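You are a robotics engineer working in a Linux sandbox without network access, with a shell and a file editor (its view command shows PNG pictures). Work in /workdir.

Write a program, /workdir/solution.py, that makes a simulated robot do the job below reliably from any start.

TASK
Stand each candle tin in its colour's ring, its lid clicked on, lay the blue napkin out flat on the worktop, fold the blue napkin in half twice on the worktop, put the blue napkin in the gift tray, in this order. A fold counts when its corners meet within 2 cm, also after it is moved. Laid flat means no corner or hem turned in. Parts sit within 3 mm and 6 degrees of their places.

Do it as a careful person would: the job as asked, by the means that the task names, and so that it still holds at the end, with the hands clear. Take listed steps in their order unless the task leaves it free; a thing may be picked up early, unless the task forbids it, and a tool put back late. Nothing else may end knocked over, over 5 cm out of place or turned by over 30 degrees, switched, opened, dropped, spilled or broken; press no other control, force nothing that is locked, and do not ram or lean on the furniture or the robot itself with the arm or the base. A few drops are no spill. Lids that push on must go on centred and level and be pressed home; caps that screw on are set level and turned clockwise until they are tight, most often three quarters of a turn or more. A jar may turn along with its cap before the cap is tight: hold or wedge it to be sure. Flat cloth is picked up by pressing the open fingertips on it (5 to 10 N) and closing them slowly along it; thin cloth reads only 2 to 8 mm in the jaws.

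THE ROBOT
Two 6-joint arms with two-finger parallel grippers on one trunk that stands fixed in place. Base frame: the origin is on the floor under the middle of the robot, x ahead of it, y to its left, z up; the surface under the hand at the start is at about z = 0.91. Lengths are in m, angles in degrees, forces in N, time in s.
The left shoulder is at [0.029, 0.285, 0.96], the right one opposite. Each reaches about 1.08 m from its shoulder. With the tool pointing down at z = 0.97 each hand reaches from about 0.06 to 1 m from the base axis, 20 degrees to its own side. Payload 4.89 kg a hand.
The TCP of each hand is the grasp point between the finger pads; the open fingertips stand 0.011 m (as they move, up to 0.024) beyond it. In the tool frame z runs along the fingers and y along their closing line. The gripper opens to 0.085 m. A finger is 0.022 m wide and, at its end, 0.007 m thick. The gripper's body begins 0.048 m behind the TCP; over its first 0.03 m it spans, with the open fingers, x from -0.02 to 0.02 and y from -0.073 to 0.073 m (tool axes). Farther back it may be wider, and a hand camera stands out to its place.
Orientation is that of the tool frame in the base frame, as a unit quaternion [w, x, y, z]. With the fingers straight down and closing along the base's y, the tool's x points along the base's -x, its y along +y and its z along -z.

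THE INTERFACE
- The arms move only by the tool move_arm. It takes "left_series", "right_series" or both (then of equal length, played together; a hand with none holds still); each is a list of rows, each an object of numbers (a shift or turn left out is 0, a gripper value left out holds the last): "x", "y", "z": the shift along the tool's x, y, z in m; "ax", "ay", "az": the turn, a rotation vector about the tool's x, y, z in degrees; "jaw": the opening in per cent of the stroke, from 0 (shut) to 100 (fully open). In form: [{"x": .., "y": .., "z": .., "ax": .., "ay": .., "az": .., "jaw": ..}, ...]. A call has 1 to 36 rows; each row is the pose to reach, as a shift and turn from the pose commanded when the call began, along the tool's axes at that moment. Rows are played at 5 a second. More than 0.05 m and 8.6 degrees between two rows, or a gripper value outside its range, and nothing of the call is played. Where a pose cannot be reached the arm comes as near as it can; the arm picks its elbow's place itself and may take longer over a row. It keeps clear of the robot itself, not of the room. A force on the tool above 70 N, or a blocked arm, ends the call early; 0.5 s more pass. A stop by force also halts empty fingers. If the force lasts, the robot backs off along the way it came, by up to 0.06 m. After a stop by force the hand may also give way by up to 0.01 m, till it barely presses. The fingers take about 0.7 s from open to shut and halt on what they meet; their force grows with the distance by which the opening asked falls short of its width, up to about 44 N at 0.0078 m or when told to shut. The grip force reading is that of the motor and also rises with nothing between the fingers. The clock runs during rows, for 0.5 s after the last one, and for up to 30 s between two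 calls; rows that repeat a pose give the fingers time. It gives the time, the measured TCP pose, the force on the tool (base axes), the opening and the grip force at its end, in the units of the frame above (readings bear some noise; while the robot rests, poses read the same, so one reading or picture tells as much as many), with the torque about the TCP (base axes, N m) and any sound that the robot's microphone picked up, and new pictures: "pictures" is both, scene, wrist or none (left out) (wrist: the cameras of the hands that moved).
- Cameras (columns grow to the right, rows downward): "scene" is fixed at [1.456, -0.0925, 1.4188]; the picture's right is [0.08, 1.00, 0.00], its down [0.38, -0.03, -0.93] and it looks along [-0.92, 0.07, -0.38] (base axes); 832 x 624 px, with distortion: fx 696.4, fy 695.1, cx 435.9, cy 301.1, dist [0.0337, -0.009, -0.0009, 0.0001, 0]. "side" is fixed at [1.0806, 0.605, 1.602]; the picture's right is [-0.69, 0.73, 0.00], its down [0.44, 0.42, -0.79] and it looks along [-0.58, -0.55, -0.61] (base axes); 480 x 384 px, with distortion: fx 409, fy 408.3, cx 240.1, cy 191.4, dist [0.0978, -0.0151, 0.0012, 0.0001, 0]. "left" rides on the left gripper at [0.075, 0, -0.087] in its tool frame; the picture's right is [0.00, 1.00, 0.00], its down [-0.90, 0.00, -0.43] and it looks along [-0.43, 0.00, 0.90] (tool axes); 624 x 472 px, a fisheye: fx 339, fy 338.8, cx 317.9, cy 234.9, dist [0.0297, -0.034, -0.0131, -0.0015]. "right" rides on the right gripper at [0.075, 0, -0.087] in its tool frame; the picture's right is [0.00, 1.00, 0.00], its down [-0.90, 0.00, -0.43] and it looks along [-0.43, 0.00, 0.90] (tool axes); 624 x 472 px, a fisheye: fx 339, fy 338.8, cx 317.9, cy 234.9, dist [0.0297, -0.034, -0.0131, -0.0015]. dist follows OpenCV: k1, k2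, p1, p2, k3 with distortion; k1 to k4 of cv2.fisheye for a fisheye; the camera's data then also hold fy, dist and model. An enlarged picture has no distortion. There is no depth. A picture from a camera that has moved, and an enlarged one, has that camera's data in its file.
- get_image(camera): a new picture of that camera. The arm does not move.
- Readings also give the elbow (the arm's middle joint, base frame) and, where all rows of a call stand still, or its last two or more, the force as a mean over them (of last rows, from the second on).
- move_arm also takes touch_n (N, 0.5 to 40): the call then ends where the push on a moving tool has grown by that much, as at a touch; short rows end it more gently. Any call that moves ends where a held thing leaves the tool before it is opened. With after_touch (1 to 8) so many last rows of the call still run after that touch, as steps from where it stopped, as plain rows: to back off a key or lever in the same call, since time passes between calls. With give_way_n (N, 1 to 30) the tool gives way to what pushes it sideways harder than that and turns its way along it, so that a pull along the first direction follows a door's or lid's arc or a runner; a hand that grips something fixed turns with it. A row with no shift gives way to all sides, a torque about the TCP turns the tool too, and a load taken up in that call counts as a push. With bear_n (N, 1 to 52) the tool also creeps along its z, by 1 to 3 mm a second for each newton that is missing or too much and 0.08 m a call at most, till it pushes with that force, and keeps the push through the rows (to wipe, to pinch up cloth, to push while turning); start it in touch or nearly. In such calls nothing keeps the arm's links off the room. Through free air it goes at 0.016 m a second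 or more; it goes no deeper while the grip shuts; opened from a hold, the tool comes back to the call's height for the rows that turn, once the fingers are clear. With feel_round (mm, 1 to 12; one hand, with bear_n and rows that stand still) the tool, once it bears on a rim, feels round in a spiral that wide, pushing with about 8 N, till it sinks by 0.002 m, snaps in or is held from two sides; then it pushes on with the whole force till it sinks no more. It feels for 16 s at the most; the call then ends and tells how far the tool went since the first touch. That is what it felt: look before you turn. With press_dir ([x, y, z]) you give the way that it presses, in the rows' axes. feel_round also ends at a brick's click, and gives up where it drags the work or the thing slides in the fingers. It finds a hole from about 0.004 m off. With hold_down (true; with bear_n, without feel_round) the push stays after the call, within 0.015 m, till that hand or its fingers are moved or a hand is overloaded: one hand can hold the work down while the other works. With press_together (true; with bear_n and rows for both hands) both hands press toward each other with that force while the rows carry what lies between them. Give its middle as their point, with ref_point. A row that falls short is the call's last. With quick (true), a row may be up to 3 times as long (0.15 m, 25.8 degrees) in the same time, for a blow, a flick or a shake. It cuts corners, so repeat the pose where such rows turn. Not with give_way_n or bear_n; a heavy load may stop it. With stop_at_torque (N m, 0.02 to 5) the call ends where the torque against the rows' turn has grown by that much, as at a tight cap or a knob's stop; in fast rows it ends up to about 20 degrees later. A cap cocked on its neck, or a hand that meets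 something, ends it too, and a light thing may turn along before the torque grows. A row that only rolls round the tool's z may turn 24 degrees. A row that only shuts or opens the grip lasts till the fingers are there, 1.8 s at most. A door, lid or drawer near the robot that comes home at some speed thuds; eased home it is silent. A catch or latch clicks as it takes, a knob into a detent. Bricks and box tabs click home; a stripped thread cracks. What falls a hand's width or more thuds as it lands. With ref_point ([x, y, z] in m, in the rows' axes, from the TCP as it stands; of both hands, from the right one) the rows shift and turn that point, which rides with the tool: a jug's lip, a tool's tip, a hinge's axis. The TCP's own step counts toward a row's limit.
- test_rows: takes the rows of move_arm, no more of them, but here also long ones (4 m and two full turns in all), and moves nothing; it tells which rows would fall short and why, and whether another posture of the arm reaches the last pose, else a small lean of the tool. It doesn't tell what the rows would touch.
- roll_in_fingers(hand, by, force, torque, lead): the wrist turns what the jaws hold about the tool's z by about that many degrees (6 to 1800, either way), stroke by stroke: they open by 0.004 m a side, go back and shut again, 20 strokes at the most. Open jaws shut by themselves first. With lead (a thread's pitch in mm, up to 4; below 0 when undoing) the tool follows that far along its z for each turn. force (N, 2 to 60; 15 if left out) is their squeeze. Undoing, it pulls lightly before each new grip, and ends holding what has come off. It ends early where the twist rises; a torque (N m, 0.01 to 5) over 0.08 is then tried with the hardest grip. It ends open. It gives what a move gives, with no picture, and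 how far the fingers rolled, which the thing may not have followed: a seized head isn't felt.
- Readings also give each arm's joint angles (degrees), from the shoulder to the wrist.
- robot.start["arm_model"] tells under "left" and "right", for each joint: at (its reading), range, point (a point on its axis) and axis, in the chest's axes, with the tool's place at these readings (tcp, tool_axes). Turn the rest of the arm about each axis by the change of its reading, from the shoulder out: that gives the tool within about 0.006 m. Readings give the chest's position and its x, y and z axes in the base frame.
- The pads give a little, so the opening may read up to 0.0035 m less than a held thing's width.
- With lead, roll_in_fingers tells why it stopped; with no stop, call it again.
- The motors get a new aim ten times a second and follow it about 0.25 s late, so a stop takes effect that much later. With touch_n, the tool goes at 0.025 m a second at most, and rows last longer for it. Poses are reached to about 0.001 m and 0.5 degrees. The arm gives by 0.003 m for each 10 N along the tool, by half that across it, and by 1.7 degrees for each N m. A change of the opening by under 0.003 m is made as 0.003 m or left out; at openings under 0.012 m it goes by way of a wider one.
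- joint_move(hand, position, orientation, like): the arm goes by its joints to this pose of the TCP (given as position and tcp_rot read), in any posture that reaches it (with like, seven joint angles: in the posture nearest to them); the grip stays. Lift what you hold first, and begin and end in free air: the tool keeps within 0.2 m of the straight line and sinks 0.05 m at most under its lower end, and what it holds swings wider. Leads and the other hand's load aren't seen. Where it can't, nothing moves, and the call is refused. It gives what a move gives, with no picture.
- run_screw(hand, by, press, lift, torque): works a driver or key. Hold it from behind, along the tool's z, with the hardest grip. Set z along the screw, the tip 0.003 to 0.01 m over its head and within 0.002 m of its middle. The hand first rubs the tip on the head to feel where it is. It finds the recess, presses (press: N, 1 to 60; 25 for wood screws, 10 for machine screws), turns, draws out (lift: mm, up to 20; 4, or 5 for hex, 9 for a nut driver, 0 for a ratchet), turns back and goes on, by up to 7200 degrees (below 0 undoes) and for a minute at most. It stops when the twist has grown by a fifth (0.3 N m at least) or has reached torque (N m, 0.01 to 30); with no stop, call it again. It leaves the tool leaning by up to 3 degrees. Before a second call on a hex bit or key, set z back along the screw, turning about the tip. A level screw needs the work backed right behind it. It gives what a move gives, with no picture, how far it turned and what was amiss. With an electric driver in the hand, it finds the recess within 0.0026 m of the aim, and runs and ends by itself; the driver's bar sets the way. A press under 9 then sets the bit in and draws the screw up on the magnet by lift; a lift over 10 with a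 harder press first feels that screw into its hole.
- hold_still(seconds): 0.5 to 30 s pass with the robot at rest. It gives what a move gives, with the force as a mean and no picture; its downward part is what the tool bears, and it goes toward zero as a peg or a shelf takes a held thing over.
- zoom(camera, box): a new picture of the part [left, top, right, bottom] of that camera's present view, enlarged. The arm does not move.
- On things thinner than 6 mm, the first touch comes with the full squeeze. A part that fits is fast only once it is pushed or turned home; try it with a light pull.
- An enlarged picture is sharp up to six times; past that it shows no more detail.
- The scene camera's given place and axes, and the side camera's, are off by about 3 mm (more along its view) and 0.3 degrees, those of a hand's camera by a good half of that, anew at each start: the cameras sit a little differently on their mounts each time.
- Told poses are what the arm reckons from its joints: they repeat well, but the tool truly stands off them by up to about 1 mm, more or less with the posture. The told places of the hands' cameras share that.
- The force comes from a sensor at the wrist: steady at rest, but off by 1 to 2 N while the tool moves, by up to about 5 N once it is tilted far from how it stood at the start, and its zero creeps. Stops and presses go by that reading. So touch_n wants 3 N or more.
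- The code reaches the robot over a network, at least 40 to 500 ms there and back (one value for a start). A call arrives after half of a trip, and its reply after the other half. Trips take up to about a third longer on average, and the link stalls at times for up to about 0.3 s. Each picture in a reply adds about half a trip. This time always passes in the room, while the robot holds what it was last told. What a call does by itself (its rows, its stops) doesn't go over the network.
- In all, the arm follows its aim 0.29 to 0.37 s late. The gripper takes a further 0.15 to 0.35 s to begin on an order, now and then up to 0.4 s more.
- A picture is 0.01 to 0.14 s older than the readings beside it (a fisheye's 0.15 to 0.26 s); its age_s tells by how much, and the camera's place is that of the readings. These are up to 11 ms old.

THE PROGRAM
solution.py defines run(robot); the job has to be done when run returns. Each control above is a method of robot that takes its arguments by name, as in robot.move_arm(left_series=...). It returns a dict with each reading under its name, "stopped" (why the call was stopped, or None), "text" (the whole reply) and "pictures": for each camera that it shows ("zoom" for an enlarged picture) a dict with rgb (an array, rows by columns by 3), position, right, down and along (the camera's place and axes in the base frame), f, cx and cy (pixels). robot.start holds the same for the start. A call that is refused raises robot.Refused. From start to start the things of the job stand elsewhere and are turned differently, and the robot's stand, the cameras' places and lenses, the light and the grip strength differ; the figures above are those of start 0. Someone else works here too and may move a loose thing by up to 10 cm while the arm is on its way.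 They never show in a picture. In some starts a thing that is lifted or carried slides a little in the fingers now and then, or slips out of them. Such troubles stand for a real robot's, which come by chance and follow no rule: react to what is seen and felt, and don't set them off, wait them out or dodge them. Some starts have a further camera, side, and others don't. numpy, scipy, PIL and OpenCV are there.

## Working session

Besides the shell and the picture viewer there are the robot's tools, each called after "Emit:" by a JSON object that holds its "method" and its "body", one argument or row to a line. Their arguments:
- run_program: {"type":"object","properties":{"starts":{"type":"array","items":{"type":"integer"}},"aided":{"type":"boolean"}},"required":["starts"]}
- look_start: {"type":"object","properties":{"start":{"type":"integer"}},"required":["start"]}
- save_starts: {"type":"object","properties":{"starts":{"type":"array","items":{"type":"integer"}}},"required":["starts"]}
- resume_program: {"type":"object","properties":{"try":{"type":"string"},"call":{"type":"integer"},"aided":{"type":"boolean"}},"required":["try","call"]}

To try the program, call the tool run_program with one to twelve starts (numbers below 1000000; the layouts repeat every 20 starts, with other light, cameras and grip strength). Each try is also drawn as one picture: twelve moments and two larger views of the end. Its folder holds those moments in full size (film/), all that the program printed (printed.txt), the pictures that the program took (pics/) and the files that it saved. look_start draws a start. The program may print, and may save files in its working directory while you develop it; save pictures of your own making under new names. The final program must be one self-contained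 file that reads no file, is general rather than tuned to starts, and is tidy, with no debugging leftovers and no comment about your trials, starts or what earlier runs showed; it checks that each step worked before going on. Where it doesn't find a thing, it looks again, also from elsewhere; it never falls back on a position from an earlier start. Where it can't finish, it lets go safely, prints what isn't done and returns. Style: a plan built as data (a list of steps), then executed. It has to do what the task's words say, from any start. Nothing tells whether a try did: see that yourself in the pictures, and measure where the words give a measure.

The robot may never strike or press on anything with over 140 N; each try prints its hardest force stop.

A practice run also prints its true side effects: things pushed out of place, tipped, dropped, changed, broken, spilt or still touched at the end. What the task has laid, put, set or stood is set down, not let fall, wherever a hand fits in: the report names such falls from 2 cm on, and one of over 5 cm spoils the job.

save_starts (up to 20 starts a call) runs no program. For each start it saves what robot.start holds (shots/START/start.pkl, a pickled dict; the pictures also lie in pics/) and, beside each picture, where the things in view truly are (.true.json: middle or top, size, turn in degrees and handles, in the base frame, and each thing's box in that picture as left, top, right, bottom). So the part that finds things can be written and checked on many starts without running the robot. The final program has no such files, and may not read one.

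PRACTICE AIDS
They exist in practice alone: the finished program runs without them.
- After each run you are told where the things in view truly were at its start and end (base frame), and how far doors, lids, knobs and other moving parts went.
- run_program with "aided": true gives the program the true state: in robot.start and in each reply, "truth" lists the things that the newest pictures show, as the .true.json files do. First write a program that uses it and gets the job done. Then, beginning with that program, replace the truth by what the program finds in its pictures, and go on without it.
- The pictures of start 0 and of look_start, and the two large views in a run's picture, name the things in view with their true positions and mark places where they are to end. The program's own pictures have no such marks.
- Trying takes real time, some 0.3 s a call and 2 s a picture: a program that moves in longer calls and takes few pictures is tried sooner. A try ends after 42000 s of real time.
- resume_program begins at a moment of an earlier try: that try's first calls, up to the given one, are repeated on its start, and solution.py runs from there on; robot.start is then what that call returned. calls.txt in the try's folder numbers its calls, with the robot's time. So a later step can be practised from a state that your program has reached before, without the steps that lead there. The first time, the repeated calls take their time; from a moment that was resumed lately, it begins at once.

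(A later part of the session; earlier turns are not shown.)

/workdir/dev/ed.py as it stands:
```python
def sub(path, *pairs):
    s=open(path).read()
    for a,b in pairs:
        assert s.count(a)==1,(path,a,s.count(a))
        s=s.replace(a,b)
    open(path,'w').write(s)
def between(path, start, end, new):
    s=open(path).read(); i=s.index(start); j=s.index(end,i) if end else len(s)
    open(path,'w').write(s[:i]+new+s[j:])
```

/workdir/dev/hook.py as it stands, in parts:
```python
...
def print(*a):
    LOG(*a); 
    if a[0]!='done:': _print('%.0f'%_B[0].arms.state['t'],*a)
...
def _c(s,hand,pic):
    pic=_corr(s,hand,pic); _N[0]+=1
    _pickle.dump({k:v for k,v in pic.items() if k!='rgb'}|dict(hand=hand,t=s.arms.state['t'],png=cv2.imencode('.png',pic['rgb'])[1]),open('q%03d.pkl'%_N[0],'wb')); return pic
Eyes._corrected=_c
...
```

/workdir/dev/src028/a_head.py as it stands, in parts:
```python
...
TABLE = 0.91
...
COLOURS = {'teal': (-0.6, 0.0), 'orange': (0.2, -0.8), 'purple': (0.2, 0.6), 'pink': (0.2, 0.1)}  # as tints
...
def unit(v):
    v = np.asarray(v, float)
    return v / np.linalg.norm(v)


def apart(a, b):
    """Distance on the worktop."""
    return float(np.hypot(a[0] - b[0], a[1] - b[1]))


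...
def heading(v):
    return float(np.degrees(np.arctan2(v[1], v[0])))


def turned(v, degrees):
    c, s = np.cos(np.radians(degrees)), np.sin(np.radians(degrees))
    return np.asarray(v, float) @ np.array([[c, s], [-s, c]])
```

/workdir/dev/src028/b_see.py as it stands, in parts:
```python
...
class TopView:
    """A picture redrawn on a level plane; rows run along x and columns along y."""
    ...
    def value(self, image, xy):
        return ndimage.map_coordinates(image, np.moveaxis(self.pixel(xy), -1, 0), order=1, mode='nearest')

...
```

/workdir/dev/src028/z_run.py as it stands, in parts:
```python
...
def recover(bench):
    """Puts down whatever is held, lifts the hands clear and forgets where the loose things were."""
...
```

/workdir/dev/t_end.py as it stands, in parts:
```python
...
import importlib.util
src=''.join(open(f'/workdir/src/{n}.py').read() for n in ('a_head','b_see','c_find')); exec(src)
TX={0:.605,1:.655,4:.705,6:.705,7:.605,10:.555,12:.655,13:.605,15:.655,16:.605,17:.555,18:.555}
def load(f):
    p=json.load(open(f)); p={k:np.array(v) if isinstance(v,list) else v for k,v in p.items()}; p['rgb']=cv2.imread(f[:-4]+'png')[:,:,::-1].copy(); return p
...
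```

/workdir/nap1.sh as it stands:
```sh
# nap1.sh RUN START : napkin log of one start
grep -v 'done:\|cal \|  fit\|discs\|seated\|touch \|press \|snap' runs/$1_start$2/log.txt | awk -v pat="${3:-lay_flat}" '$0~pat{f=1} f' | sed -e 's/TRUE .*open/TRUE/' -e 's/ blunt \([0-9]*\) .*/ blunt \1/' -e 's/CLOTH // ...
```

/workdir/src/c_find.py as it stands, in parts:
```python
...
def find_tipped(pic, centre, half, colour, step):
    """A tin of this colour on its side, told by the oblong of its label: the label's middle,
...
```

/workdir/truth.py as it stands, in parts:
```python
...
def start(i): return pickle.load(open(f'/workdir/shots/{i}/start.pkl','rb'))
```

Emit:
{"method": "run_program", "body": {
  "starts": [300,304,312,318],
  "aided": true
}}

```text
start 300: the program ran to its end; ended at 526 s after 233 calls; force stops 7, the hardest at 522 N; side effects: pressed on counter with the arm or base; picture: runs/029_start300/film.png
truly, at the start (base frame, m): candle tin middle [0.529, -0.453, 0.927], turned -87.0 degrees; candle tin middle [0.504, -0.334, 0.927], turned 94.0 degrees; candle tin middle [0.674, -0.12, 0.927], turned -10.0 degrees; candle tin middle [0.695, -0.254, 0.927], turned 95.0 degrees; tin lid middle [0.529, -0.182, 0.916], turned -97.0 degrees; tin lid middle [0.582, -0.378, 0.916], turned -171.0 degrees; tin lid middle [0.614, -0.256, 0.916], turned -177.0 degrees; tin lid middle [0.674, -0.405, 0.916], turned 171.0 degrees; blue napkin middle [0.613, 0.075, 0.928], its own corners [[0.638, 0.116, 0.911], [0.683, 0.031, 0.911], [0.551, -0.025, 0.911], [0.522, 0.183, 0.911]], 30% lying open; worktop top [0.85, 0.12, 0.91], turned -90.0 degrees; gift tray top [0.605, 0.364, 0.914], turned -90.0 degrees; gift tray middle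 [0.605, 0.44, 0.922], turned -90.0 degrees; whelk shell middle [0.761, 0.372, 0.923], turned 64.0 degrees; scallop shell middle [0.776, 0.316, 0.919], turned -134.0 degrees; cockle shell middle [0.76, 0.422, 0.921], turned -74.0 degrees
truly, at the end (base frame, m): candle tin middle [0.652, 0.573, 0.932], turned -154.0 degrees; candle tin middle [0.562, 0.385, 0.94], turned 150.0 degrees; candle tin middle [0.558, 0.573, 0.932], turned -110.0 degrees; candle tin middle [0.588, -0.062, 0.927], turned -20.0 degrees; tin lid middle [0.529, -0.182, 0.916], turned -97.0 degrees; tin lid middle [0.582, -0.378, 0.916], turned -171.0 degrees; tin lid middle [0.614, -0.256, 0.916], turned -177.0 degrees; tin lid middle [0.674, -0.405, 0.916], turned 171.0 degrees; blue napkin middle [0.757, 0.097, 0.926], its own corners [[0.759, 0.155, 0.911], [0.814, 0.054, 0.911], [0.739, 0.013, 0.911], [0.655, 0.187, 0.911]], 27% lying open; worktop top [0.85, 0.12, 0.91], turned -90.0 degrees; gift tray top [0.605, 0.364, 0.914], turned -90.0 degrees; gift tray middle [0.605, 0.44, 0.922], turned -90.0 degrees; whelk shell middle [0.761, 0.372, 0.923], turned 64.0 degrees; cockle shell middle [0.76, 0.422, 0.921], turned -74.0 degrees; scallop shell middle [0.776, 0.316, 0.919], turned -134.0 degrees; scallop shell middle [0.768, 0.488, 0.92], turned -86.0 degrees
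truly, parts that move: kitchen scale tare button slides from 0 (shut) to 2 (open) mm: -0 at the start, -0 to -0 on the way, -0 at the end; top linen drawer unit drawer slides from 0 (shut) to 475 (open) mm: -0 at the start, -0 to -0 on the way, -0 at the end; second linen drawer unit drawer slides from 0 (shut) to 475 (open) mm: 0 at the start, 0 to 0 on the way, 0 at the end

start 304: the program ran to its end; ended at 777 s after 310 calls; force stops 0; side effects: none; picture: runs/029_start304/film.png
truly, at the start (base frame, m): candle tin middle [0.617, -0.143, 0.927], turned 99.0 degrees; candle tin middle [0.681, -0.27, 0.927], turned -58.0 degrees; candle tin middle [0.87, -0.086, 0.927], turned -103.0 degrees; candle tin middle [0.775, -0.306, 0.927], turned -32.0 degrees; tin lid middle [0.637, -0.356, 0.916], turned -95.0 degrees; tin lid middle [0.647, -0.498, 0.916], turned 29.0 degrees; tin lid middle [0.734, -0.385, 0.916], turned -91.0 degrees; tin lid middle [0.735, -0.478, 0.916], turned 178.0 degrees; blue napkin middle [0.761, 0.002, 0.927], its own corners [[0.781, 0.041, 0.911], [0.82, -0.043, 0.911], [0.726, -0.092, 0.911], [0.669, 0.101, 0.911]], 29% lying open; worktop top [0.95, 0.12, 0.91], turned -90.0 degrees; gift tray top [0.705, 0.364, 0.914], turned -90.0 degrees
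truly, at the end (base frame, m): candle tin middle [0.619, -0.142, 0.935], turned -125.0 degrees; candle tin middle [0.657, 0.391, 0.94], turned -29.0 degrees; candle tin middle [0.658, 0.574, 0.932], turned -151.0 degrees; candle tin middle [0.752, 0.501, 0.932], turned -138.0 degrees; tin lid middle [0.637, -0.356, 0.916], turned -95.0 degrees; tin lid middle [0.647, -0.498, 0.916], turned 29.0 degrees; tin lid middle [0.734, -0.385, 0.916], turned -91.0 degrees; tin lid middle [0.735, -0.478, 0.916], turned 178.0 degrees; blue napkin middle [0.762, -0.001, 0.924], its own corners [[0.796, 0.045, 0.911], [0.82, -0.041, 0.911], [0.716, -0.096, 0.911], [0.674, 0.103, 0.911]], 31% lying open; worktop top [0.95, 0.12, 0.91], turned -90.0 degrees; gift tray top [0.705, 0.364, 0.914], turned -90.0 degrees; kitchen scale tare button middle [0.854, 0.68, 0.929], slid to -0.0 (shut 0.0, open 0.002); gift tray middle [0.705, 0.44, 0.922], turned -90.0 degrees; scallop shell middle [0.868, 0.488, 0.92], turned -86.0 degrees; cockle shell middle [0.86, 0.422, 0.921], turned -74.0 degrees; whelk shell middle [0.93, 0.491, 0.926], turned -51.0 degrees
truly, parts that move: kitchen scale tare button slides from 0 (shut) to 2 (open) mm: -0 at the start, -0 to -0 on the way, -0 at the end; top linen drawer unit drawer slides from 0 (shut) to 475 (open) mm: -0 at the start, -0 to -0 on the way, -0 at the end; second linen drawer unit drawer slides from 0 (shut) to 475 (open) mm: 0 at the start, 0 to 0 on the way, 0 at the end
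  return _methods._mean(a, axis=axis, dtype=dtype,
  ret = um.true_divide(

start 312: the program ran to its end; ended at 582 s after 267 calls; force stops 0; side effects: none; picture: runs/029_start312/film.png
truly, at the start (base frame, m): candle tin middle [0.574, -0.284, 0.927], turned -104.0 degrees; candle tin middle [0.565, -0.378, 0.927], turned 134.0 degrees; candle tin middle [0.541, -0.488, 0.927], turned -23.0 degrees; candle tin middle [0.653, -0.337, 0.927], turned 3.0 degrees; tin lid middle [0.621, -0.484, 0.916], turned -97.0 degrees; tin lid middle [0.59, -0.574, 0.916], turned -89.0 degrees; tin lid middle [0.725, -0.436, 0.916], turned -168.0 degrees; tin lid middle [0.687, -0.585, 0.916], turned -119.0 degrees; blue napkin middle [0.707, -0.093, 0.929], its own corners [[0.732, -0.063, 0.911], [0.777, -0.11, 0.911], [0.655, -0.191, 0.911], [0.609, -0.011, 0.911]], 29% lying open; worktop top [0.9, 0.02, 0.91], turned -90.0 degrees; gift tray top [0.655, 0.264, 0.914], turned -90.0 degrees; tea towel middle [0.89, -0.425, 0.913], its own corners [[0.776, -0.592, 0.911], [0.781, -0.59, 0.913], [0.78, -0.583, 0.914], [0.78, -0.579, 0.916]], 27% lying open; top linen drawer unit drawer middle [0.742, -0.355, 0.776], slid to -0.0 (shut 0.0, open 0.475)
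truly, at the end (base frame, m): candle tin middle [0.702, 0.473, 0.932], turned 150.0 degrees; candle tin middle [0.702, 0.401, 0.932], turned 18.0 degrees; candle tin middle [0.608, 0.472, 0.932], turned -146.0 degrees; candle tin middle [0.609, 0.4, 0.932], turned -101.0 degrees; tin lid middle [0.621, -0.484, 0.916], turned -97.0 degrees; tin lid middle [0.59, -0.574, 0.916], turned -89.0 degrees; tin lid middle [0.725, -0.436, 0.916], turned -168.0 degrees; tin lid middle [0.687, -0.585, 0.916], turned -119.0 degrees; blue napkin middle [0.707, -0.093, 0.929], its own corners [[0.732, -0.063, 0.911], [0.777, -0.11, 0.911], [0.655, -0.191, 0.911], [0.609, -0.011, 0.911]], 29% lying open; worktop top [0.9, 0.02, 0.91], turned -90.0 degrees; gift tray top [0.655, 0.264, 0.914], turned -90.0 degrees; kitchen scale tare button middle [0.804, 0.58, 0.929], slid to -0.0 (shut 0.0, open 0.002); gift tray middle [0.655, 0.34, 0.922], turned -90.0 degrees; scallop shell middle [0.818, 0.388, 0.92], turned -86.0 degrees; cockle shell middle [0.81, 0.322, 0.921], turned -74.0 degrees; whelk shell middle [0.88, 0.391, 0.926], turned -51.0 degrees
truly, parts that move: top linen drawer unit drawer slides from 0 (shut) to 475 (open) mm: -0 at the start, -0 to -0 on the way, -0 at the end; kitchen scale tare button slides from 0 (shut) to 2 (open) mm: -0 at the start, -0 to -0 on the way, -0 at the end

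start 318: the program ran to its end; ended at 620 s after 251 calls; force stops 0; side effects: none; picture: runs/029_start318/film.png
truly, at the start (base frame, m): candle tin middle [0.478, -0.135, 0.927], turned 152.0 degrees; candle tin middle [0.493, -0.224, 0.927], turned -65.0 degrees; candle tin middle [0.59, -0.089, 0.927], turned 176.0 degrees; candle tin middle [0.637, -0.246, 0.927], turned -158.0 degrees; tin lid middle [0.475, -0.359, 0.916], turned 3.0 degrees; tin lid middle [0.497, -0.45, 0.916], turned -20.0 degrees; tin lid middle [0.579, -0.353, 0.916], turned -89.0 degrees; tin lid middle [0.618, -0.438, 0.916], turned 161.0 degrees; blue napkin middle [0.61, 0.111, 0.928], its own corners [[0.612, 0.161, 0.92], [0.683, 0.104, 0.911], [0.598, -0.003, 0.911], [0.475, 0.168, 0.911]], 32% lying open; worktop top [0.8, 0.17, 0.91], turned -90.0 degrees; gift tray top [0.555, 0.414, 0.914], turned -90.0 degrees; scallop shell middle [0.726, 0.366, 0.919], turned -134.0 degrees; gift tray middle [0.555, 0.49, 0.922], turned -90.0 degrees; whelk shell middle [0.71, 0.422, 0.923], turned 64.0 degrees; whelk shell middle [0.785, 0.375, 0.926], turned 69.0 degrees; cockle shell middle [0.71, 0.472, 0.921], turned -74.0 degrees
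truly, at the end (base frame, m): candle tin middle [0.543, -0.181, 0.935], turned 55.0 degrees; candle tin middle [0.602, 0.552, 0.932], turned -151.0 degrees; candle tin middle [0.508, 0.623, 0.932], turned 112.0 degrees; candle tin middle [0.483, 0.257, 0.927], turned -39.0 degrees; tin lid middle [0.475, -0.359, 0.916], turned 3.0 degrees; tin lid middle [0.497, -0.45, 0.916], turned -20.0 degrees; tin lid middle [0.579, -0.353, 0.916], turned -89.0 degrees; tin lid middle [0.618, -0.438, 0.916], turned 161.0 degrees; blue napkin middle [0.61, 0.111, 0.928], its own corners [[0.612, 0.161, 0.92], [0.683, 0.104, 0.911], [0.598, -0.003, 0.911], [0.475, 0.168, 0.911]], 32% lying open; worktop top [0.8, 0.17, 0.91], turned -90.0 degrees; gift tray top [0.555, 0.414, 0.914], turned -90.0 degrees; kitchen scale tare button middle [0.704, 0.73, 0.929], slid to -0.0 (shut 0.0, open 0.002); gift tray middle [0.555, 0.49, 0.922], turned -90.0 degrees; scallop shell middle [0.718, 0.538, 0.92], turned -86.0 degrees; cockle shell middle [0.71, 0.472, 0.921], turned -74.0 degrees; whelk shell middle [0.78, 0.541, 0.926], turned -51.0 degrees
truly, parts that move: kitchen scale tare button slides from 0 (shut) to 2 (open) mm: -0 at the start, -0 to -0 on the way, -0 at the end; top linen drawer unit drawer slides from 0 (shut) to 475 (open) mm: -0 at the start, -0 to -0 on the way, -0 at the end; second linen drawer unit drawer slides from 0 (shut) to 475 (open) mm: 0 at the start, 0 to 0 on the way, 0 at the end
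```

```bash
cd /workdir; for s in 300 304 312 318; do echo "== $s"; grep -v '  fit\|discs\|seated\|touch \|LAID\|: tipped\|ring tipped\|  q[0-9]' runs/029_start$s/log.txt | sed 's/the \([a-z]*\) tin stood in its ring/\1/; s/np.float64//g; s/  */ /g; s/e+00//g' | cut -c1-150 | awk '!/TEXT.*left the tool/' | head -$([ $s = 300 ] && echo 45 || echo 0); done
```

```text
== 300
25 done: the gift tray found
39 done: the right camera calibrated
106 TIPPED [0.524, 0.204, 0.935] 90 mouth 325
112 tipped [0.519 0.203] 145 0.43 0.04 0.4
117 tipped [0.522 0.208] 145 0.53 0.05 0.41
126 stand up [ 0.523 -0.082] [ 5.11000e-01 -8.00000e-02 9.36000e-01 -1.87314e+02 -8.27500
 -6.44710e+01] 0.044
154 STOOD [0.528, -0.083, 0.927] 0
179 done: teal
184 SHORT left [ 0.676 -0.123 1.03 90. 0. 0. ] [ 0. 0. -0.004 0.324 0.243 -0.08 ] [ 0.8 0.6 -0.7]
226 TIPPED [0.631, 0.371, 0.94] 90 mouth 250
233 tipped [0.633 0.377] 70 0.18 0.02 0.31
238 tipped [0.633 0.376] 70 0.4 0.31 0.44
246 stand up [ 0.523 -0.082] [ 5.11000e-01 -8.00000e-02 9.36000e-01 -1.87314e+02 -8.27500
 -6.44710e+01] 0.04
271 STOOD [0.515, -0.081, 0.927] 0
286 SHORT left [ 0.556 0.649 1.003 90. 0. 0. ] [-0.004 0.001 -0.001 0.324 0.082 -0.243] [-0.4 0.3 -0.4]
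297 done: orange
366 TIPPED [0.523, 0.204, 0.935] 90 mouth 0
374 tipped [0.519 0.197] 0 0.36 0.13 0.08
378 tipped [0.52 0.202] 175 0.44 0.03 0.23
394 stand up [ 0.523 -0.082] [ 5.1300e-01 -7.5000e-02 9.3600e-01 1.4613e+02 -3.6225e+01 -5.3970e+01] 0.044
399 SHORT right [ 5.1300e-01 -7.5000e-02 9.5600e-01 1.4613e+02 -3.6225e+01 -5.3970e+01] [0.001 0.001 0.093 0.212 0.477 0.5 ] [-1.7 -0.6 -1.8]
399 trouble purple the arm did not get there
409 SHORT right [ 5.15000e-01 -7.40000e-02 1.03000 1.46472e+02 -3.56080e+01
 -5.36630e+01] [ 0.001 0.001 -0.04 -0.259 -0.079 0.207] [ 8.3 4.6 -14.4]
410 TEXT ['right'] {} stops so far: 1, the hardest at 184 N | stopped in row 1 (right hand): the force on the tool passed its limit at 184 N (the read
410 trouble purple stopped in row 1 (right hand): the force on the tool passed its limit at 184 N (the readings are from after the stop)
411 TEXT ['left'] {} the right forearm leant on something, up to 677 N | hardest press of base, trunk or arm so far: 579 N | stops so far: 2, the hard
414 TEXT ['right'] {} the right forearm leant on something, up to 353 N | hardest press of base, trunk or arm so far: 579 N | stops so far: 2, the har
414 SHORT right [ 5.45000e-01 -6.60000e-02 9.81000e-01 1.39732e+02 -4.44160e+01
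 -4.76580e+01] [ 2.3200e-01 2.0000e-03 1.1800e-01 -4.9104e+01 -2.1203e+01 -2.7214e+01] [-2.4 -1.8 -2.1]
417 TEXT ['right'] {} hardest press of base, trunk or arm so far: 579 N | stops so far: 3, the hardest at 256 N | stopped in row 2 (right hand): the f
417 trouble purple stopped in row 2 (right hand): the force on the tool passed its limit at 205 N (the readings are from after the stop)
419 TEXT ['left'] {} hardest press of base, trunk or arm so far: 579 N | stops so far: 4, the hardest at 301 N | stopped in row 1 (right hand): the fo
421 TEXT ['right'] {} hardest press of base, trunk or arm so far: 579 N | stops so far: 5, the hardest at 522 N | stopped in row 1 (right hand): the f
422 TEXT ['right'] {} hardest press of base, trunk or arm so far: 579 N | stops so far: 6, the hardest at 522 N | stopped in row 2 (right hand): the f
422 trouble pink stopped in row 2 (right hand): the force on the tool passed its limit at 111 N (the readings are from after the stop)
424 TEXT ['left'] {} hardest press of base, trunk or arm so far: 579 N | stops so far: 6, the hardest at 522 N
424 TEXT ['right'] {} the right forearm leant on something, up to 169 N | hardest press of base, trunk or arm so far: 579 N | stops so far: 7, the har
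429 TEXT ['right'] {} hardest press of base, trunk or arm so far: 579 N | stops so far: 7, the hardest at 522 N
429 SHORT right [ 0.634 -0.233 1.253 0. 0. 0. ] [-0.024 -0.005 0.095 1.833 -0.804 0.102] [ 0.8 -0.2 -0.1]
429 trouble pink the arm did not get there
430 TEXT ['left'] {} hardest press of base, trunk or arm so far: 579 N | stops so far: 7, the hardest at 522 N
432 TEXT ['right'] {} hardest press of base, trunk or arm so far: 579 N | stops so far: 7, the hardest at 522 N
== 304
== 312
== 318
```

```bash
cd /workdir; cat > tip.sh <<'E'
for s in $2; do echo "== $s"; python3 - runs/$1_start$s/log.txt <<'P'
import sys,re
t=open(sys.argv[1]).read(); t=re.sub(r'\n +',' ',t)
t=re.sub(r'-?\d\.\d+e[+-]\d+',lambda m:'%.3g'%float(m.group()),t); out=''
for l in t.split('\n'):
    if re.search(r'  fit|discs|seated|touch |LAID|ring tipped|  q\d|done: the (gift|right)|cal |felt',l): continue
    l=re.sub(r'the (\w+) tin stood in its ring',r'\1',re.sub(r' +',' ',l)); l=re.sub(r'^\d+ ','',l)
    if 'SHORT' in l and max(abs(float(x)) for x in re.findall(r'\[([^\]]*)\]',l)[1].split()[:3])<.006: continue
    out+=('\n' if 'TIPPED' in l else ' | ')+l[:110]
print(out[:3000])
P
done
E
sh tip.sh 029 "304 312 318"; grep -n 'joint\|elbow' runs/029_start300/calls.txt | head -3; ls runs/029_start300/film
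```

```text
== 304

TIPPED [0.619, -0.142, 0.935] 90 mouth 325 | tipped [ 0.613 -0.143] 145 0.46 0.0 0.18 | tipped [ 0.614 -0.14 ] 145 0.48 0.04 0.55 | SHORT left [ 0.626 -0.146 1.03 -203 12.3 21.1] [-0.004 0.025 0.015 91.7 -4.09 -6.8] [-0.7 -1. 0.7] | trouble teal the arm did not get there | tipped [ 0.613 -0.143] 145 0.46 0.01 0.17 | tipped [ 0.614 -0.14 ] 145 0.48 0.05 0.56 | SHORT left [ 0.626 -0.146 1.03 -203 12.3 21.1] [-0.005 0.025 0.014 91.5 -3.96 -6.75] [-1.2 0. 1.8] | trouble teal the arm did not get there | tipped [ 0.613 -0.143] 145 0.46 0.03 0.17 | tipped [ 0.615 -0.139] 145 0.47 0.09 0.58 | SHORT left [ 0.627 -0.145 1.03 -203 12.3 21.1] [-0.005 0.025 0.015 91.5 -3.9 -7.03] [-0.5 -0.9 0.7] | trouble teal the arm did not get there | trouble orange the fingers did not close on it | tipped [ 0.815 -0.014] 90 0.14 0.19 nan | tipped [0.782 0.036] 0 0.23 0.15 nan
TIPPED [0.727, 0.372, 0.94] 90 mouth 250 | tipped [0.739 0.364] 0 0.2 0.04 0.17 | tipped [0.732 0.374] 70 0.4 0.2 0.41 | stand up [0.62 0.186] [ 0.608 0.182 0.936 -162.678 19.353 -62.052] 0.043 | STOOD [0.616, 0.186, 0.927] 0 | done: orange
TIPPED [0.623, 0.187, 0.935] 90 mouth 0 | tipped [0.618 0.179] 0 0.42 0.15 0.07 | tipped [0.62 0.186] 0 0.52 0.31 0.03 | SHORT right [ 0.634 0.186 1.03 180. 0. 25. ] [-0.008 -0.034 0.019 -106 0.244 -10.1] [-0.5 0.8 0.3] | SHORT left [0.5 0.606 1.15 0. 0. 0. ] [ 0.001 -0.039 -0.001 -0.229 -0.001 -0.344] [0.9 0.5 0.3] | trouble purple the arm did not get there | tipped [0.618 0.179] 0 0.42 0.13 0.05 | tipped [0.621 0.186] 0 0.52 0.34 0.02 | SHORT right [ 0.635 0.186 1.03 180. -0. 25. ] [-0.009 -0.035 0.02 -109 -0.062 -10.4] [-0.2 0.2 0.3] | SHORT left [0.5 0.606 1.15 0. 0. 0. ] [ 0.001 -0.015 0. -0.115 0.344 -0. ] [ 1.2 0.4 -0.2] | trouble purple the arm did not get there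 | tipped [0.618 0.179] 0 0.41 0.16 0.07 | tipped [0.62 0.186] 0 0.52 0.32 0.05 | SHORT right [ 0.634 0.186 1.03 180. 0. 25. ] [-0.008 -0.034 0.019 -106 0.377 -10] [-1.2 0.7 0.7] | trouble purple the arm did not get there | SHORT right [0.62 0.186 0.968 0. 0. 0. ] [ 0. 0.002 0.014 0.115 0.344 -0.573] [-2.4 0.8 23.8]
TIPPED [0.662, 0.388, 0.94] 90 mouth 60 | tipped [0.619 0.191] 5 0.23 0.54 0.04 | tipped [0.621 0.186] 0 0.32 0.26 0.1 | stand up [0.62 0.186] [ 0.608 0.182 0.936 -162.678 19.353 -62.052] 0.047 | STOOD [0.62, 0.187, 0.927] 0 | TEXT ['left'] {} stopped in row 6 (left hand): the held thing left the tool; the commanded pose is now the mea | trouble pink stopped in row 6 (left hand): the held thing left the tool | tipped [0.645 0.215] 135 0.12 0.54 0.82 | tipped [0.647 0.213] 70 0.14 0.77 0.94 | stand up [0.62 0.186] [ 0.608 0.182 0.936 -162.678 19.353 -62.052] 0.047 | STOOD [0.628, 0.189, 0.935] 90 | trouble pink it is not where it was seen | tipped [0.629 0.193] 20 0.22 0.02 0.44 | tipped [0.632 0.19 ] 20 0.31 0.03 0.29 | stand up [0.62 0.186] [ 0.608 0.182 0.936 -162.678 19.353 -62.052] 0.048 | STOOD [0.62, 0.187, 0.927] 0 | done: pink | 
== 312

TIPPED [0.57, 0.086, 0.935] 90 mouth 325 | tipped [0.565 0.085] 145 0.43 0.02 0.45 | tipped [0.567 0.088] 145 0.51 0.06 0.27 | stand up [0.571 0.086] [ 0.559 0.085 0.936 -173 7.73 -64.5] 0.048 | STOOD [0.57, 0.087, 0.927] 0 | done: teal
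TIPPED [0.68, 0.271, 0.94] 90 mouth 250 | tipped [0.683 0.276] 70 0.3 0.01 0.43 | tipped [0.684 0.274] 70 0.43 0.15 0.41 | stand up [0.571 0.086] [ 0.559 0.085 0.936 -173 7.73 -64.5] 0.044 | STOOD [0.565, 0.086, 0.927] 0 | done: orange
TIPPED [0.57, 0.084, 0.935] 90 mouth 0 | tipped [0.566 0.082] 0 0.38 0.24 0.07 | tipped [0.567 0.085] 0 0.51 0.33 0.04 | stand up [0.571 0.086] [ 0.56 0.091 0.936 155 -27.8 -58.8] 0.048 | STOOD [0.571, 0.086, 0.927] 0 | done: purple
TIPPED [0.612, 0.288, 0.94] 90 mouth 60 | tipped [0.611 0.285] 55 0.17 0.31 0.21 | tipped [0.611 0.286] 55 0.28 0.11 0.05 | stand up [0.571 0.086] [ 0.559 0.085 0.936 -173 7.73 -64.5] 0.044 | STOOD [0.564, 0.085, 0.927] 0 | done: pink | 
== 318
 | trouble teal the fingers did not close on it
TIPPED [0.543, -0.181, 0.935] 90 mouth 325 | tipped [ 0.539 -0.182] 140 0.5 0.02 0.15 | tipped [ 0.541 -0.179] 145 0.53 0.08 0.38 | SHORT left [ 0.552 -0.187 1.03 -215 14.3 20.5] [-0.004 0.016 0.008 54.5 -2.82 -3.88] [-0.3 0.5 0.5] | trouble teal the arm did not get there | tipped [ 0.539 -0.182] 140 0.47 0.01 0.15 | tipped [ 0.541 -0.179] 145 0.53 0.03 0.36 | SHORT left [ 0.552 -0.187 1.03 -215 14.3 20.5] [-0.003 0.016 0.008 54.4 -2.93 -3.8] [-0.1 0. -0.1] | trouble teal the arm did not get there
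TIPPED [0.579, 0.423, 0.94] 90 mouth 250 | tipped [0.581 0.428] 70 0.23 0.02 0.32 | tipped [0.582 0.427] 70 0.36 0.24 0.48 | stand up [0.472 0.236] [ 0.46 0.233 0.936 -164.066 17.845 -62.502] 0.046 | STOOD [0.466, 0.235, 0.927] 0 | done: orange
TIPPED [0.472, 0.238, 0.935] 90 mouth 0 | tipped [0.469 0.234] 0 0.43 0.2 0.03 | tipped [0.469 0.239] 0 0.52 0.41 0.02 | stand up [0.472 0.236] [ 0.46 0.239 0.936 167.869 -13.659 -63.549] 0.05 | SHORT right [ 0.46 0.239 0.956 167.869 -13.659 -63.549] [ 0.002 -0 0.105 1.06 1.35 6.01] [-0.5 -0.4 -0.9] | trouble purple the arm did not get there | SHORT right [ 0.462 0.239 0.93 168.932 -12.314 -57.536] [ 0.001 -0. 0.028 0.013 0.025 0.153] [-0.4 -0.5 -0.5] | tipped [0.465 0.232] 70 0.17 0.62 0.56 | tipped [0.469 0.236] 85 0.22 0.71 0.9 | stand up [0.472 0.236] [ 0.46 0.239 0.936 167.869 -13.659 -63.549] 0.05 | SHORT right [ 0.46 0.239 0.956 167.869 -13.659 -63.549] [ 0 -0.002 0.104 -7.7 3.41 5.63] [-0.4 -1.4 0.3] | trouble purple the arm did not get there | SHORT right [ 0.46 0.237 0.93 160.167 -10.248 -57.921] [0. 0. 0.027 0. 0. 0. ] [-0.6 -0.2 0.2] | tipped [0.475 0.244] 165 0.39 0.18 0.09 | tipped [0.479 0.249] 165 0.54 0.42 0.1 | stand up [0.472 0.236] [ 0.46 0.239 0.936 167.869 -13.659 -63.549] 0.05 | SHORT right [ 0.46 0.239 0.956 167.869 -13.659 -63.549] [ 0 0.003 0.104 -31.9 1.54 6.79] [-0.1 -0.8 -0.1] | trouble purple the arm did not get there | SHORT right [ 0.46 0.241 0.93 135.959 -12.12 -56.761] [ 0. -0.001 0.025 -0.171 -0.091 -0.012] [-0.6 -0.5 -0.1]
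TIPPED [0.511, 0.437, 0.94] 90 mouth 60 | tipped [0.511 0.434] 55 0.15 0.35 0.17 | tipped [0.511 0.434] 60 0.27 0.33 0.28 | stand up [ 0.472 -0.004] [ 0.46 -0.003 0.936 -186 -6.59 -64.7] 0.042 | STOOD [0.467, -0.003, 0.927] 0 | done: pink | 
00_0s.png
01_27s.png
02_56s.png
03_84s.png
04_108s.png
05_141s.png
06_168s.png
07_211s.png
08_268s.png
09_344s.png
10_429s.png
11_526s.png
```

```bash
cd /workdir; grep -n ' 39[0-9]\.\| 40[0-9]\.\| 41[01]\.' runs/029_start300/calls.txt | cut -c1-220 | head -14; python3 - <<'E'
import cv2,numpy as np
ims=[cv2.resize(cv2.imread('/workdir/runs/029_start300/film/'+f),(600,450)) for f in ('10_429s.png','11_526s.png')]
cv2.imwrite('/workdir/v/t.jpg',np.hstack(ims))
import pickle
s=pickle.load(open('/workdir/shots/0/start.pkl','rb'))
for h in ('left','right'): print(h,[(j['at'],j['range']) for j in (s['arm_model'][h]['joints'] if isinstance(s['arm_model'][h],dict) and 'joints' in s['arm_model'][h] else [])] or s['arm_model'][h])
E
```

```text
171:171 392.1 s move_arm
172:172 394.2 s move_arm
173:173 399.3 s move_arm
174:174 404.8 s move_arm
175:175 406.5 s move_arm
176:176 408.2 s move_arm
177:177 409.3 s move_arm
178:178 410.2 s move_arm
179:179 411.4 s move_arm
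left {'at': [12.89, 3.2, 0.0, 85.03, 88.22, 90.01, 12.88], 'range': [[-170.0, 170.0], [-95.0, 112.0], [0.0, 0.0], [2.0, 164.0], [-66.0, 273.0], [-170.0, 170.0], [-175.0, 175.0]], 'point': [[0.06, 0.42, 0.0], [0.0292, 0.2855, 0.0], [0.0292, 0.2855, 0.0], [0.0816, 0.4079, 0.4243], [0.4635, 0.3205, 0.4364], [0.4352, 0.1967, 0.4364], [0.5327, 0.1744, 0.3364]], 'axis': [[0.0, 0.0, -1.0], [0.2231, 0.9748, 0.0], [0.0, 0.0, 0.0], [0.2231, 0.9748, 0.0], [-0.2231, -0.9748, 0.0], [0.9748, -0.2231, -0.0002], [0.0002, -0.0002, 1.0]], 'slides': [False, False, False, False, False, False, False], 'tcp': [0.5326, 0.1744, 0.1943], 'tool_axes': [[-1.0, 0.0002, 0.0002], [0.0002, 1.0, 0.0002], [-0.0002, 0.0002, -1.0]]}
right {'at': [15.53, -6.34, 0.0, 81.51, 75.27, 90.01, 15.5], 'range': [[-170.0, 170.0], [-95.0, 112.0], [0.0, 0.0], [2.0, 164.0], [-66.0, 273.0], [-170.0, 170.0], [-175.0, 175.0]], 'point': [[0.06, -0.42, 0.0], [0.0231, -0.287, 0.0], [0.0231, -0.287, 0.0], [0.0129, -0.4258, 0.4224], [0.378, -0.3244, 0.5228], [0.344, -0.202, 0.5228], [0.4405, -0.1752, 0.423]], 'axis': [[0.0, 0.0, 1.0], [-0.2677, 0.9635, 0.0], [0.0, 0.0, 0.0], [-0.2677, 0.9635, 0.0], [0.2677, -0.9635, 0.0], [-0.9635, -0.2677, -0.0019], [0.0018, 0.0003, -1.0]], 'slides': [False, False, False, False, False, False, False], 'tcp': [0.4408, -0.1752, 0.2809], 'tool_axes': [[-1.0, -0.0004, -0.0018], [-0.0004, 1.0, 0.0003], [0.0018, 0.0003, -1.0]]}
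```

View /workdir/v/t.jpg

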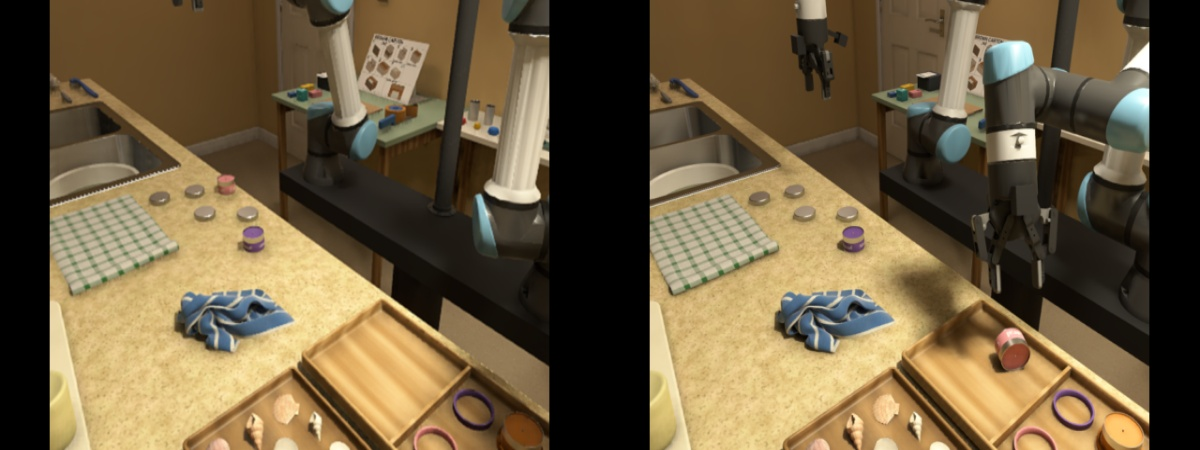

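```bash
cd /workdir; cat > solution.py <<'E'
def run(robot):
    import cv2
    s=robot.start
    print({k:v for k,v in s.items() if k.startswith(('left_p','right','left_e','left_j'))}); print(s['text'][-400:])
    cv2.imwrite('now.jpg',robot.get_image(camera='scene')['pictures']['scene']['rgb'][:,:,::-1])
    r=robot.test_rows(right_series=[dict(z=0.02,x=-0.04),dict(z=0.04,x=-0.08)]); print(r['text'])
E
```

```text
(no output)
```

Emit:
{"method": "resume_program", "body": {
  "try": "029_start300",
  "call": 173,
  "aided": true
}}

```text
start 300: the program ran to its end; ended at 400 s after 2 calls; force stops 0; side effects: gf tin3 is still touched; picture: runs/030_start300/film.png
truly, at the start (base frame, m): candle tin middle [0.529, -0.453, 0.927], turned -87.0 degrees; candle tin middle [0.504, -0.334, 0.927], turned 94.0 degrees; candle tin middle [0.674, -0.12, 0.927], turned -10.0 degrees; candle tin middle [0.695, -0.254, 0.927], turned 95.0 degrees; tin lid middle [0.529, -0.182, 0.916], turned -97.0 degrees; tin lid middle [0.582, -0.378, 0.916], turned -171.0 degrees; tin lid middle [0.614, -0.256, 0.916], turned -177.0 degrees; tin lid middle [0.674, -0.405, 0.916], turned 171.0 degrees; blue napkin middle [0.613, 0.075, 0.928], its own corners [[0.638, 0.116, 0.911], [0.683, 0.031, 0.911], [0.551, -0.025, 0.911], [0.522, 0.183, 0.911]], 30% lying open; worktop top [0.85, 0.12, 0.91], turned -90.0 degrees; gift tray top [0.605, 0.364, 0.914], turned -90.0 degrees; gift tray middle [0.605, 0.44, 0.922], turned -90.0 degrees; whelk shell middle [0.761, 0.372, 0.923], turned 64.0 degrees; scallop shell middle [0.776, 0.316, 0.919], turned -134.0 degrees; cockle shell middle [0.76, 0.422, 0.921], turned -74.0 degrees
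truly, at the end (base frame, m): candle tin middle [0.652, 0.573, 0.932], turned -154.0 degrees; candle tin middle [0.504, -0.334, 0.927], turned 94.0 degrees; candle tin middle [0.558, 0.573, 0.932], turned -110.0 degrees; candle tin middle [0.523, -0.08, 1.038], turned -22.0 degrees; tin lid middle [0.529, -0.182, 0.916], turned -97.0 degrees; tin lid middle [0.582, -0.378, 0.916], turned -171.0 degrees; tin lid middle [0.614, -0.256, 0.916], turned -177.0 degrees; tin lid middle [0.674, -0.405, 0.916], turned 171.0 degrees; blue napkin middle [0.613, 0.075, 0.928], its own corners [[0.638, 0.116, 0.911], [0.683, 0.031, 0.911], [0.551, -0.025, 0.911], [0.522, 0.184, 0.911]], 30% lying open; worktop top [0.85, 0.12, 0.91], turned -90.0 degrees; gift tray top [0.605, 0.364, 0.914], turned -90.0 degrees; gift tray middle [0.605, 0.44, 0.922], turned -90.0 degrees; wax pouring pitcher middle [0.59, 0.87, 0.991], turned -130.0 degrees; kitchen scale tare button middle [0.754, 0.68, 0.929], slid to -0.0 (shut 0.0, open 0.002); trivet middle [0.59, 0.87, 0.919], turned -90.0 degrees; top linen drawer unit drawer middle [0.692, -0.255, 0.776], slid to -0.0 (shut 0.0, open 0.475)
truly, parts that move: kitchen scale tare button slides from 0 (shut) to 2 (open) mm: -0 at the start, -0 to -0 on the way, -0 at the end; top linen drawer unit drawer slides from 0 (shut) to 475 (open) mm: -0 at the start, -0 to -0 on the way, -0 at the end; second linen drawer unit drawer slides from 0 (shut) to 475 (open) mm: 0 at the start, 0 to 0 on the way, 0 at the end
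{'left_position': [0.5005, 0.6202, 1.15], 'left_joint angles': [-40.4, -3.7, 0.0, 92.5, 88.9, 90.2, -40.3], 'left_elbow': [0.0439, 0.3968, 1.384], 'right_position': [0.514, -0.0745, 1.0489], 'right_tcp_rot': [0.155, 0.811, -0.245, 0.509], 'right_contact_force': [-1.7, -0.6, -1.8], 'right_moment': [-0.04, -0.19, 0.17], 'right_width': 0.0488, 'right_finger_force': 28.3, 'right_joint angles': [45.4, 17.4, 0.0, 112.0, 151.0, 152.2, -114.2], 'right_elbow': [0.144, -0.325, 1.3661], 'right hand out of reach, approached as far as the arm can': "row 20 (row 20: the arm would meet the robot's body; short by 0.015 m and 0.0 degrees)", "right joints allow a turn about the tool's z of": [0.0, 0.0]}
.4, 0.0, 112.0, 151.0, 152.2, -114.2]
right_elbow: [0.144, -0.325, 1.3661]
right hand out of reach, approached as far as the arm can: row 20 (row 20: the arm would meet the robot's body; short by 0.015 m and 0.0 degrees)
right joints allow a turn about the tool's z of: [0.0, 0.0]
chest position: [-0.0002, 0.0001, 0.9602]
chest axes: [[1.0, 0.0, -0.0001], [0.0, 1.0, -0.0001], [0.0001, 0.0001, 1.0]]
every row is in reach
```

```bash
cd /workdir
cat > dev/t_tip.py <<'E'
import cv2,numpy as np,pickle,re,glob,sys
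LOG=lambda *a:None
src=''.join(open(f'/workdir/src/{n}.py').read() for n in ('a_head','b_see','c_find')); exec(src)
T=[]
for f in sorted(glob.glob('runs/%s_start*/log.txt'%sys.argv[1])):
    L=open(f).read().split('\n'); last=None
    for i,l in enumerate(L):
        m=re.match(r'\d+   q(\d+) (\w+)',l)
        if not m: continue
        p=pickle.load(open(f[:-7]+'q%03d.pkl'%int(m.group(1)),'rb')); p['rgb']=cv2.imdecode(p['png'],1)
        if p['rgb'].shape[0]!=p['rgb'].shape[1]: continue
        r=re.search(r'\[(.*)\] (\d+) (\S+) (\S+) (\S+)',L[i+1]); xy=np.array(r.group(1).split(),float); a=int(r.group(2))
        if last is not None and apart(last,xy)<.002 and a==la: continue
        last,la=xy,a
        v=TopView(p,xy,.045,TABLE+.045,.0006); M=cv2.getRotationMatrix2D((75,75),90-a,1)
        im=cv2.warpAffine(v.rgb,M,(150,150))[:,:,::-1]; im=np.ascontiguousarray((255*(im/255)**.75).astype(np.uint8))
        cv2.putText(im,'%s %s/%s'%r.groups()[2:],(2,12),0,.42,(0,0,0),1); T.append(im)
while len(T)%7: T.append(T[0]*0)
cv2.imwrite('v/t.jpg',np.vstack([np.hstack(T[i:i+7]) for i in range(0,len(T),7)]))
E
python3 dev/t_tip.py 029
```

```text
(no output)
```

View /workdir/v/t.jpg

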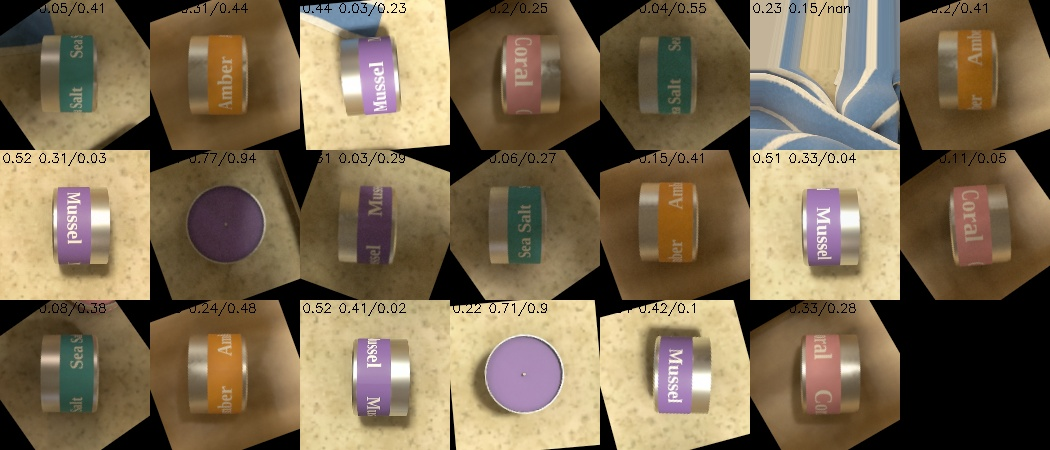

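```bash
cd /workdir; python3 - <<'E'
import sys; sys.path.insert(0,'dev')
from ed import *
between('src/c_find.py','def find_tipped','def find_slots','''def find_tipped(pic, centre, half, colour, step):
    """A tin of this colour on its side, told by the oblong of its label: the label's middle,
    and the way to the open end, which has a band of bare metal. None if there is no such tin."""
    view = TopView(pic, centre, half, TABLE + 0.045, step)
    tone = np.log(view.rgb + 20)
    shade = tone[..., ::2] - tone[..., 1:2]
    strength = ndimage.median_filter(shade @ unit(COLOURS[colour]), round(0.014 / step))  # without rings and lettering
    n = round(0.035 / step)
    offsets = step * np.stack(np.mgrid[-n:n + 1, -n:n + 1], -1)

    def mean(angle, middle, size):
        inside = np.all(np.abs(turned(offsets, -angle) - middle) < np.divide(size, 2), -1)
        return cv2.filter2D(strength, -1, inside / inside.sum())

    def contrast(angle):
        around = [mean(angle, (0.014 * way, 0), (0.006, 0.04)) for way in (-1, 1)]
        around += [mean(angle, (0, 0.027 * way), (0.018, 0.006)) for way in (-1, 1)]
        return (mean(angle, (0, 0), (0.019, 0.044)) - np.max(around, 0)) * view.seen

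    scores = np.array([contrast(angle) for angle in range(0, 180, 5)])
    k, i, j = np.unravel_index(scores.argmax(), scores.shape)

    def gleam(angle):
        """How much the brightness changes round the tin, just beside the label."""
        band = view.xy[i, j] + turned(np.stack(np.mgrid[0.014:0.02:0.001, -0.02:0.02:0.001], -1), angle)
        return view.value(tone.mean(-1), band).mean(0).std()

    LOG('  tipped', np.round(view.xy[i, j], 3), 5 * k, round(scores.max(), 2), round(gleam(5 * k), 2), round(gleam(5 * k + 180), 2))
    return (view.xy[i, j], turned([1, 0], max(5 * k, 5 * k + 180, key=gleam))) if scores.max() > 0.12 else None


''')
E
cat > dev/t_tip2.py <<'E'
import cv2,numpy as np,pickle,re,glob,sys
R=[]
LOG=lambda *a:R.append(a)
src=''.join(open(f'/workdir/src/{n}.py').read() for n in ('a_head','b_see','c_find')); exec(src)
for f in sorted(glob.glob('runs/%s_start*/log.txt'%sys.argv[1])):
    L=open(f).read().split('\n'); last=None; mouth=None
    for i,l in enumerate(L):
        if 'TIPPED' in l: mouth=int(l.split()[-1])
        m=re.match(r'\d+   q(\d+) (\w+)',l)
        if not m: continue
        p=pickle.load(open(f[:-7]+'q%03d.pkl'%int(m.group(1)),'rb')); p['rgb']=cv2.imdecode(p['png'],1)
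        r=re.search(r'\[(.*)\] (\d+) (\S+) (\S+) (\S+)',L[i+1]); xy=np.array(r.group(1).split(),float); a=int(r.group(2))
        if p['rgb'].shape[0]!=p['rgb'].shape[1]: find_tipped(p,xy,.1,m.group(2),.002); far=R[-1][3]; continue
        if last is not None and apart(last,xy)<.002 and a==la: continue
        last,la=xy,a
        o=find_tipped(p,xy,.05,m.group(2),.001)
        print(m.group(2),'far %.2f near %.2f gleam %.2f %.2f'%(far,*R[-1][3:]),o and round(heading(o[1])%360),mouth)
E
python3 dev/t_tip2.py 029
```

```text
teal far 0.42 near 0.52 gleam 0.22 0.22 325 325
orange far 0.16 near 0.36 gleam 0.13 0.24 250 250
purple far 0.32 near 0.40 gleam 0.08 0.37 350 0
pink far 0.13 near 0.28 gleam 0.18 0.13 55 60
teal far 0.44 near 0.46 gleam 0.10 0.09 145 325
orange far 0.09 near 0.18 gleam 0.45 0.21 25 325
orange far 0.18 near 0.36 gleam 0.09 0.21 250 250
purple far 0.38 near 0.47 gleam 0.34 0.06 0 0
pink far 0.05 near 0.07 gleam 0.13 0.09 None 60
pink far 0.21 near 0.30 gleam 0.24 0.15 20 60
teal far 0.43 near 0.50 gleam 0.18 0.16 145 325
orange far 0.28 near 0.38 gleam 0.13 0.24 250 250
purple far 0.34 near 0.46 gleam 0.31 0.05 0 0
pink far 0.16 near 0.28 gleam 0.18 0.12 55 60
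teal far 0.49 near 0.51 gleam 0.07 0.28 325 325
orange far 0.22 near 0.31 gleam 0.14 0.29 250 250
purple far 0.40 near 0.46 gleam 0.38 0.08 0 0
purple far 0.06 near 0.08 gleam 0.09 0.19 None 0
purple far 0.36 near 0.50 gleam 0.40 0.33 165 0
pink far 0.14 near 0.27 gleam 0.36 0.11 60 60
```

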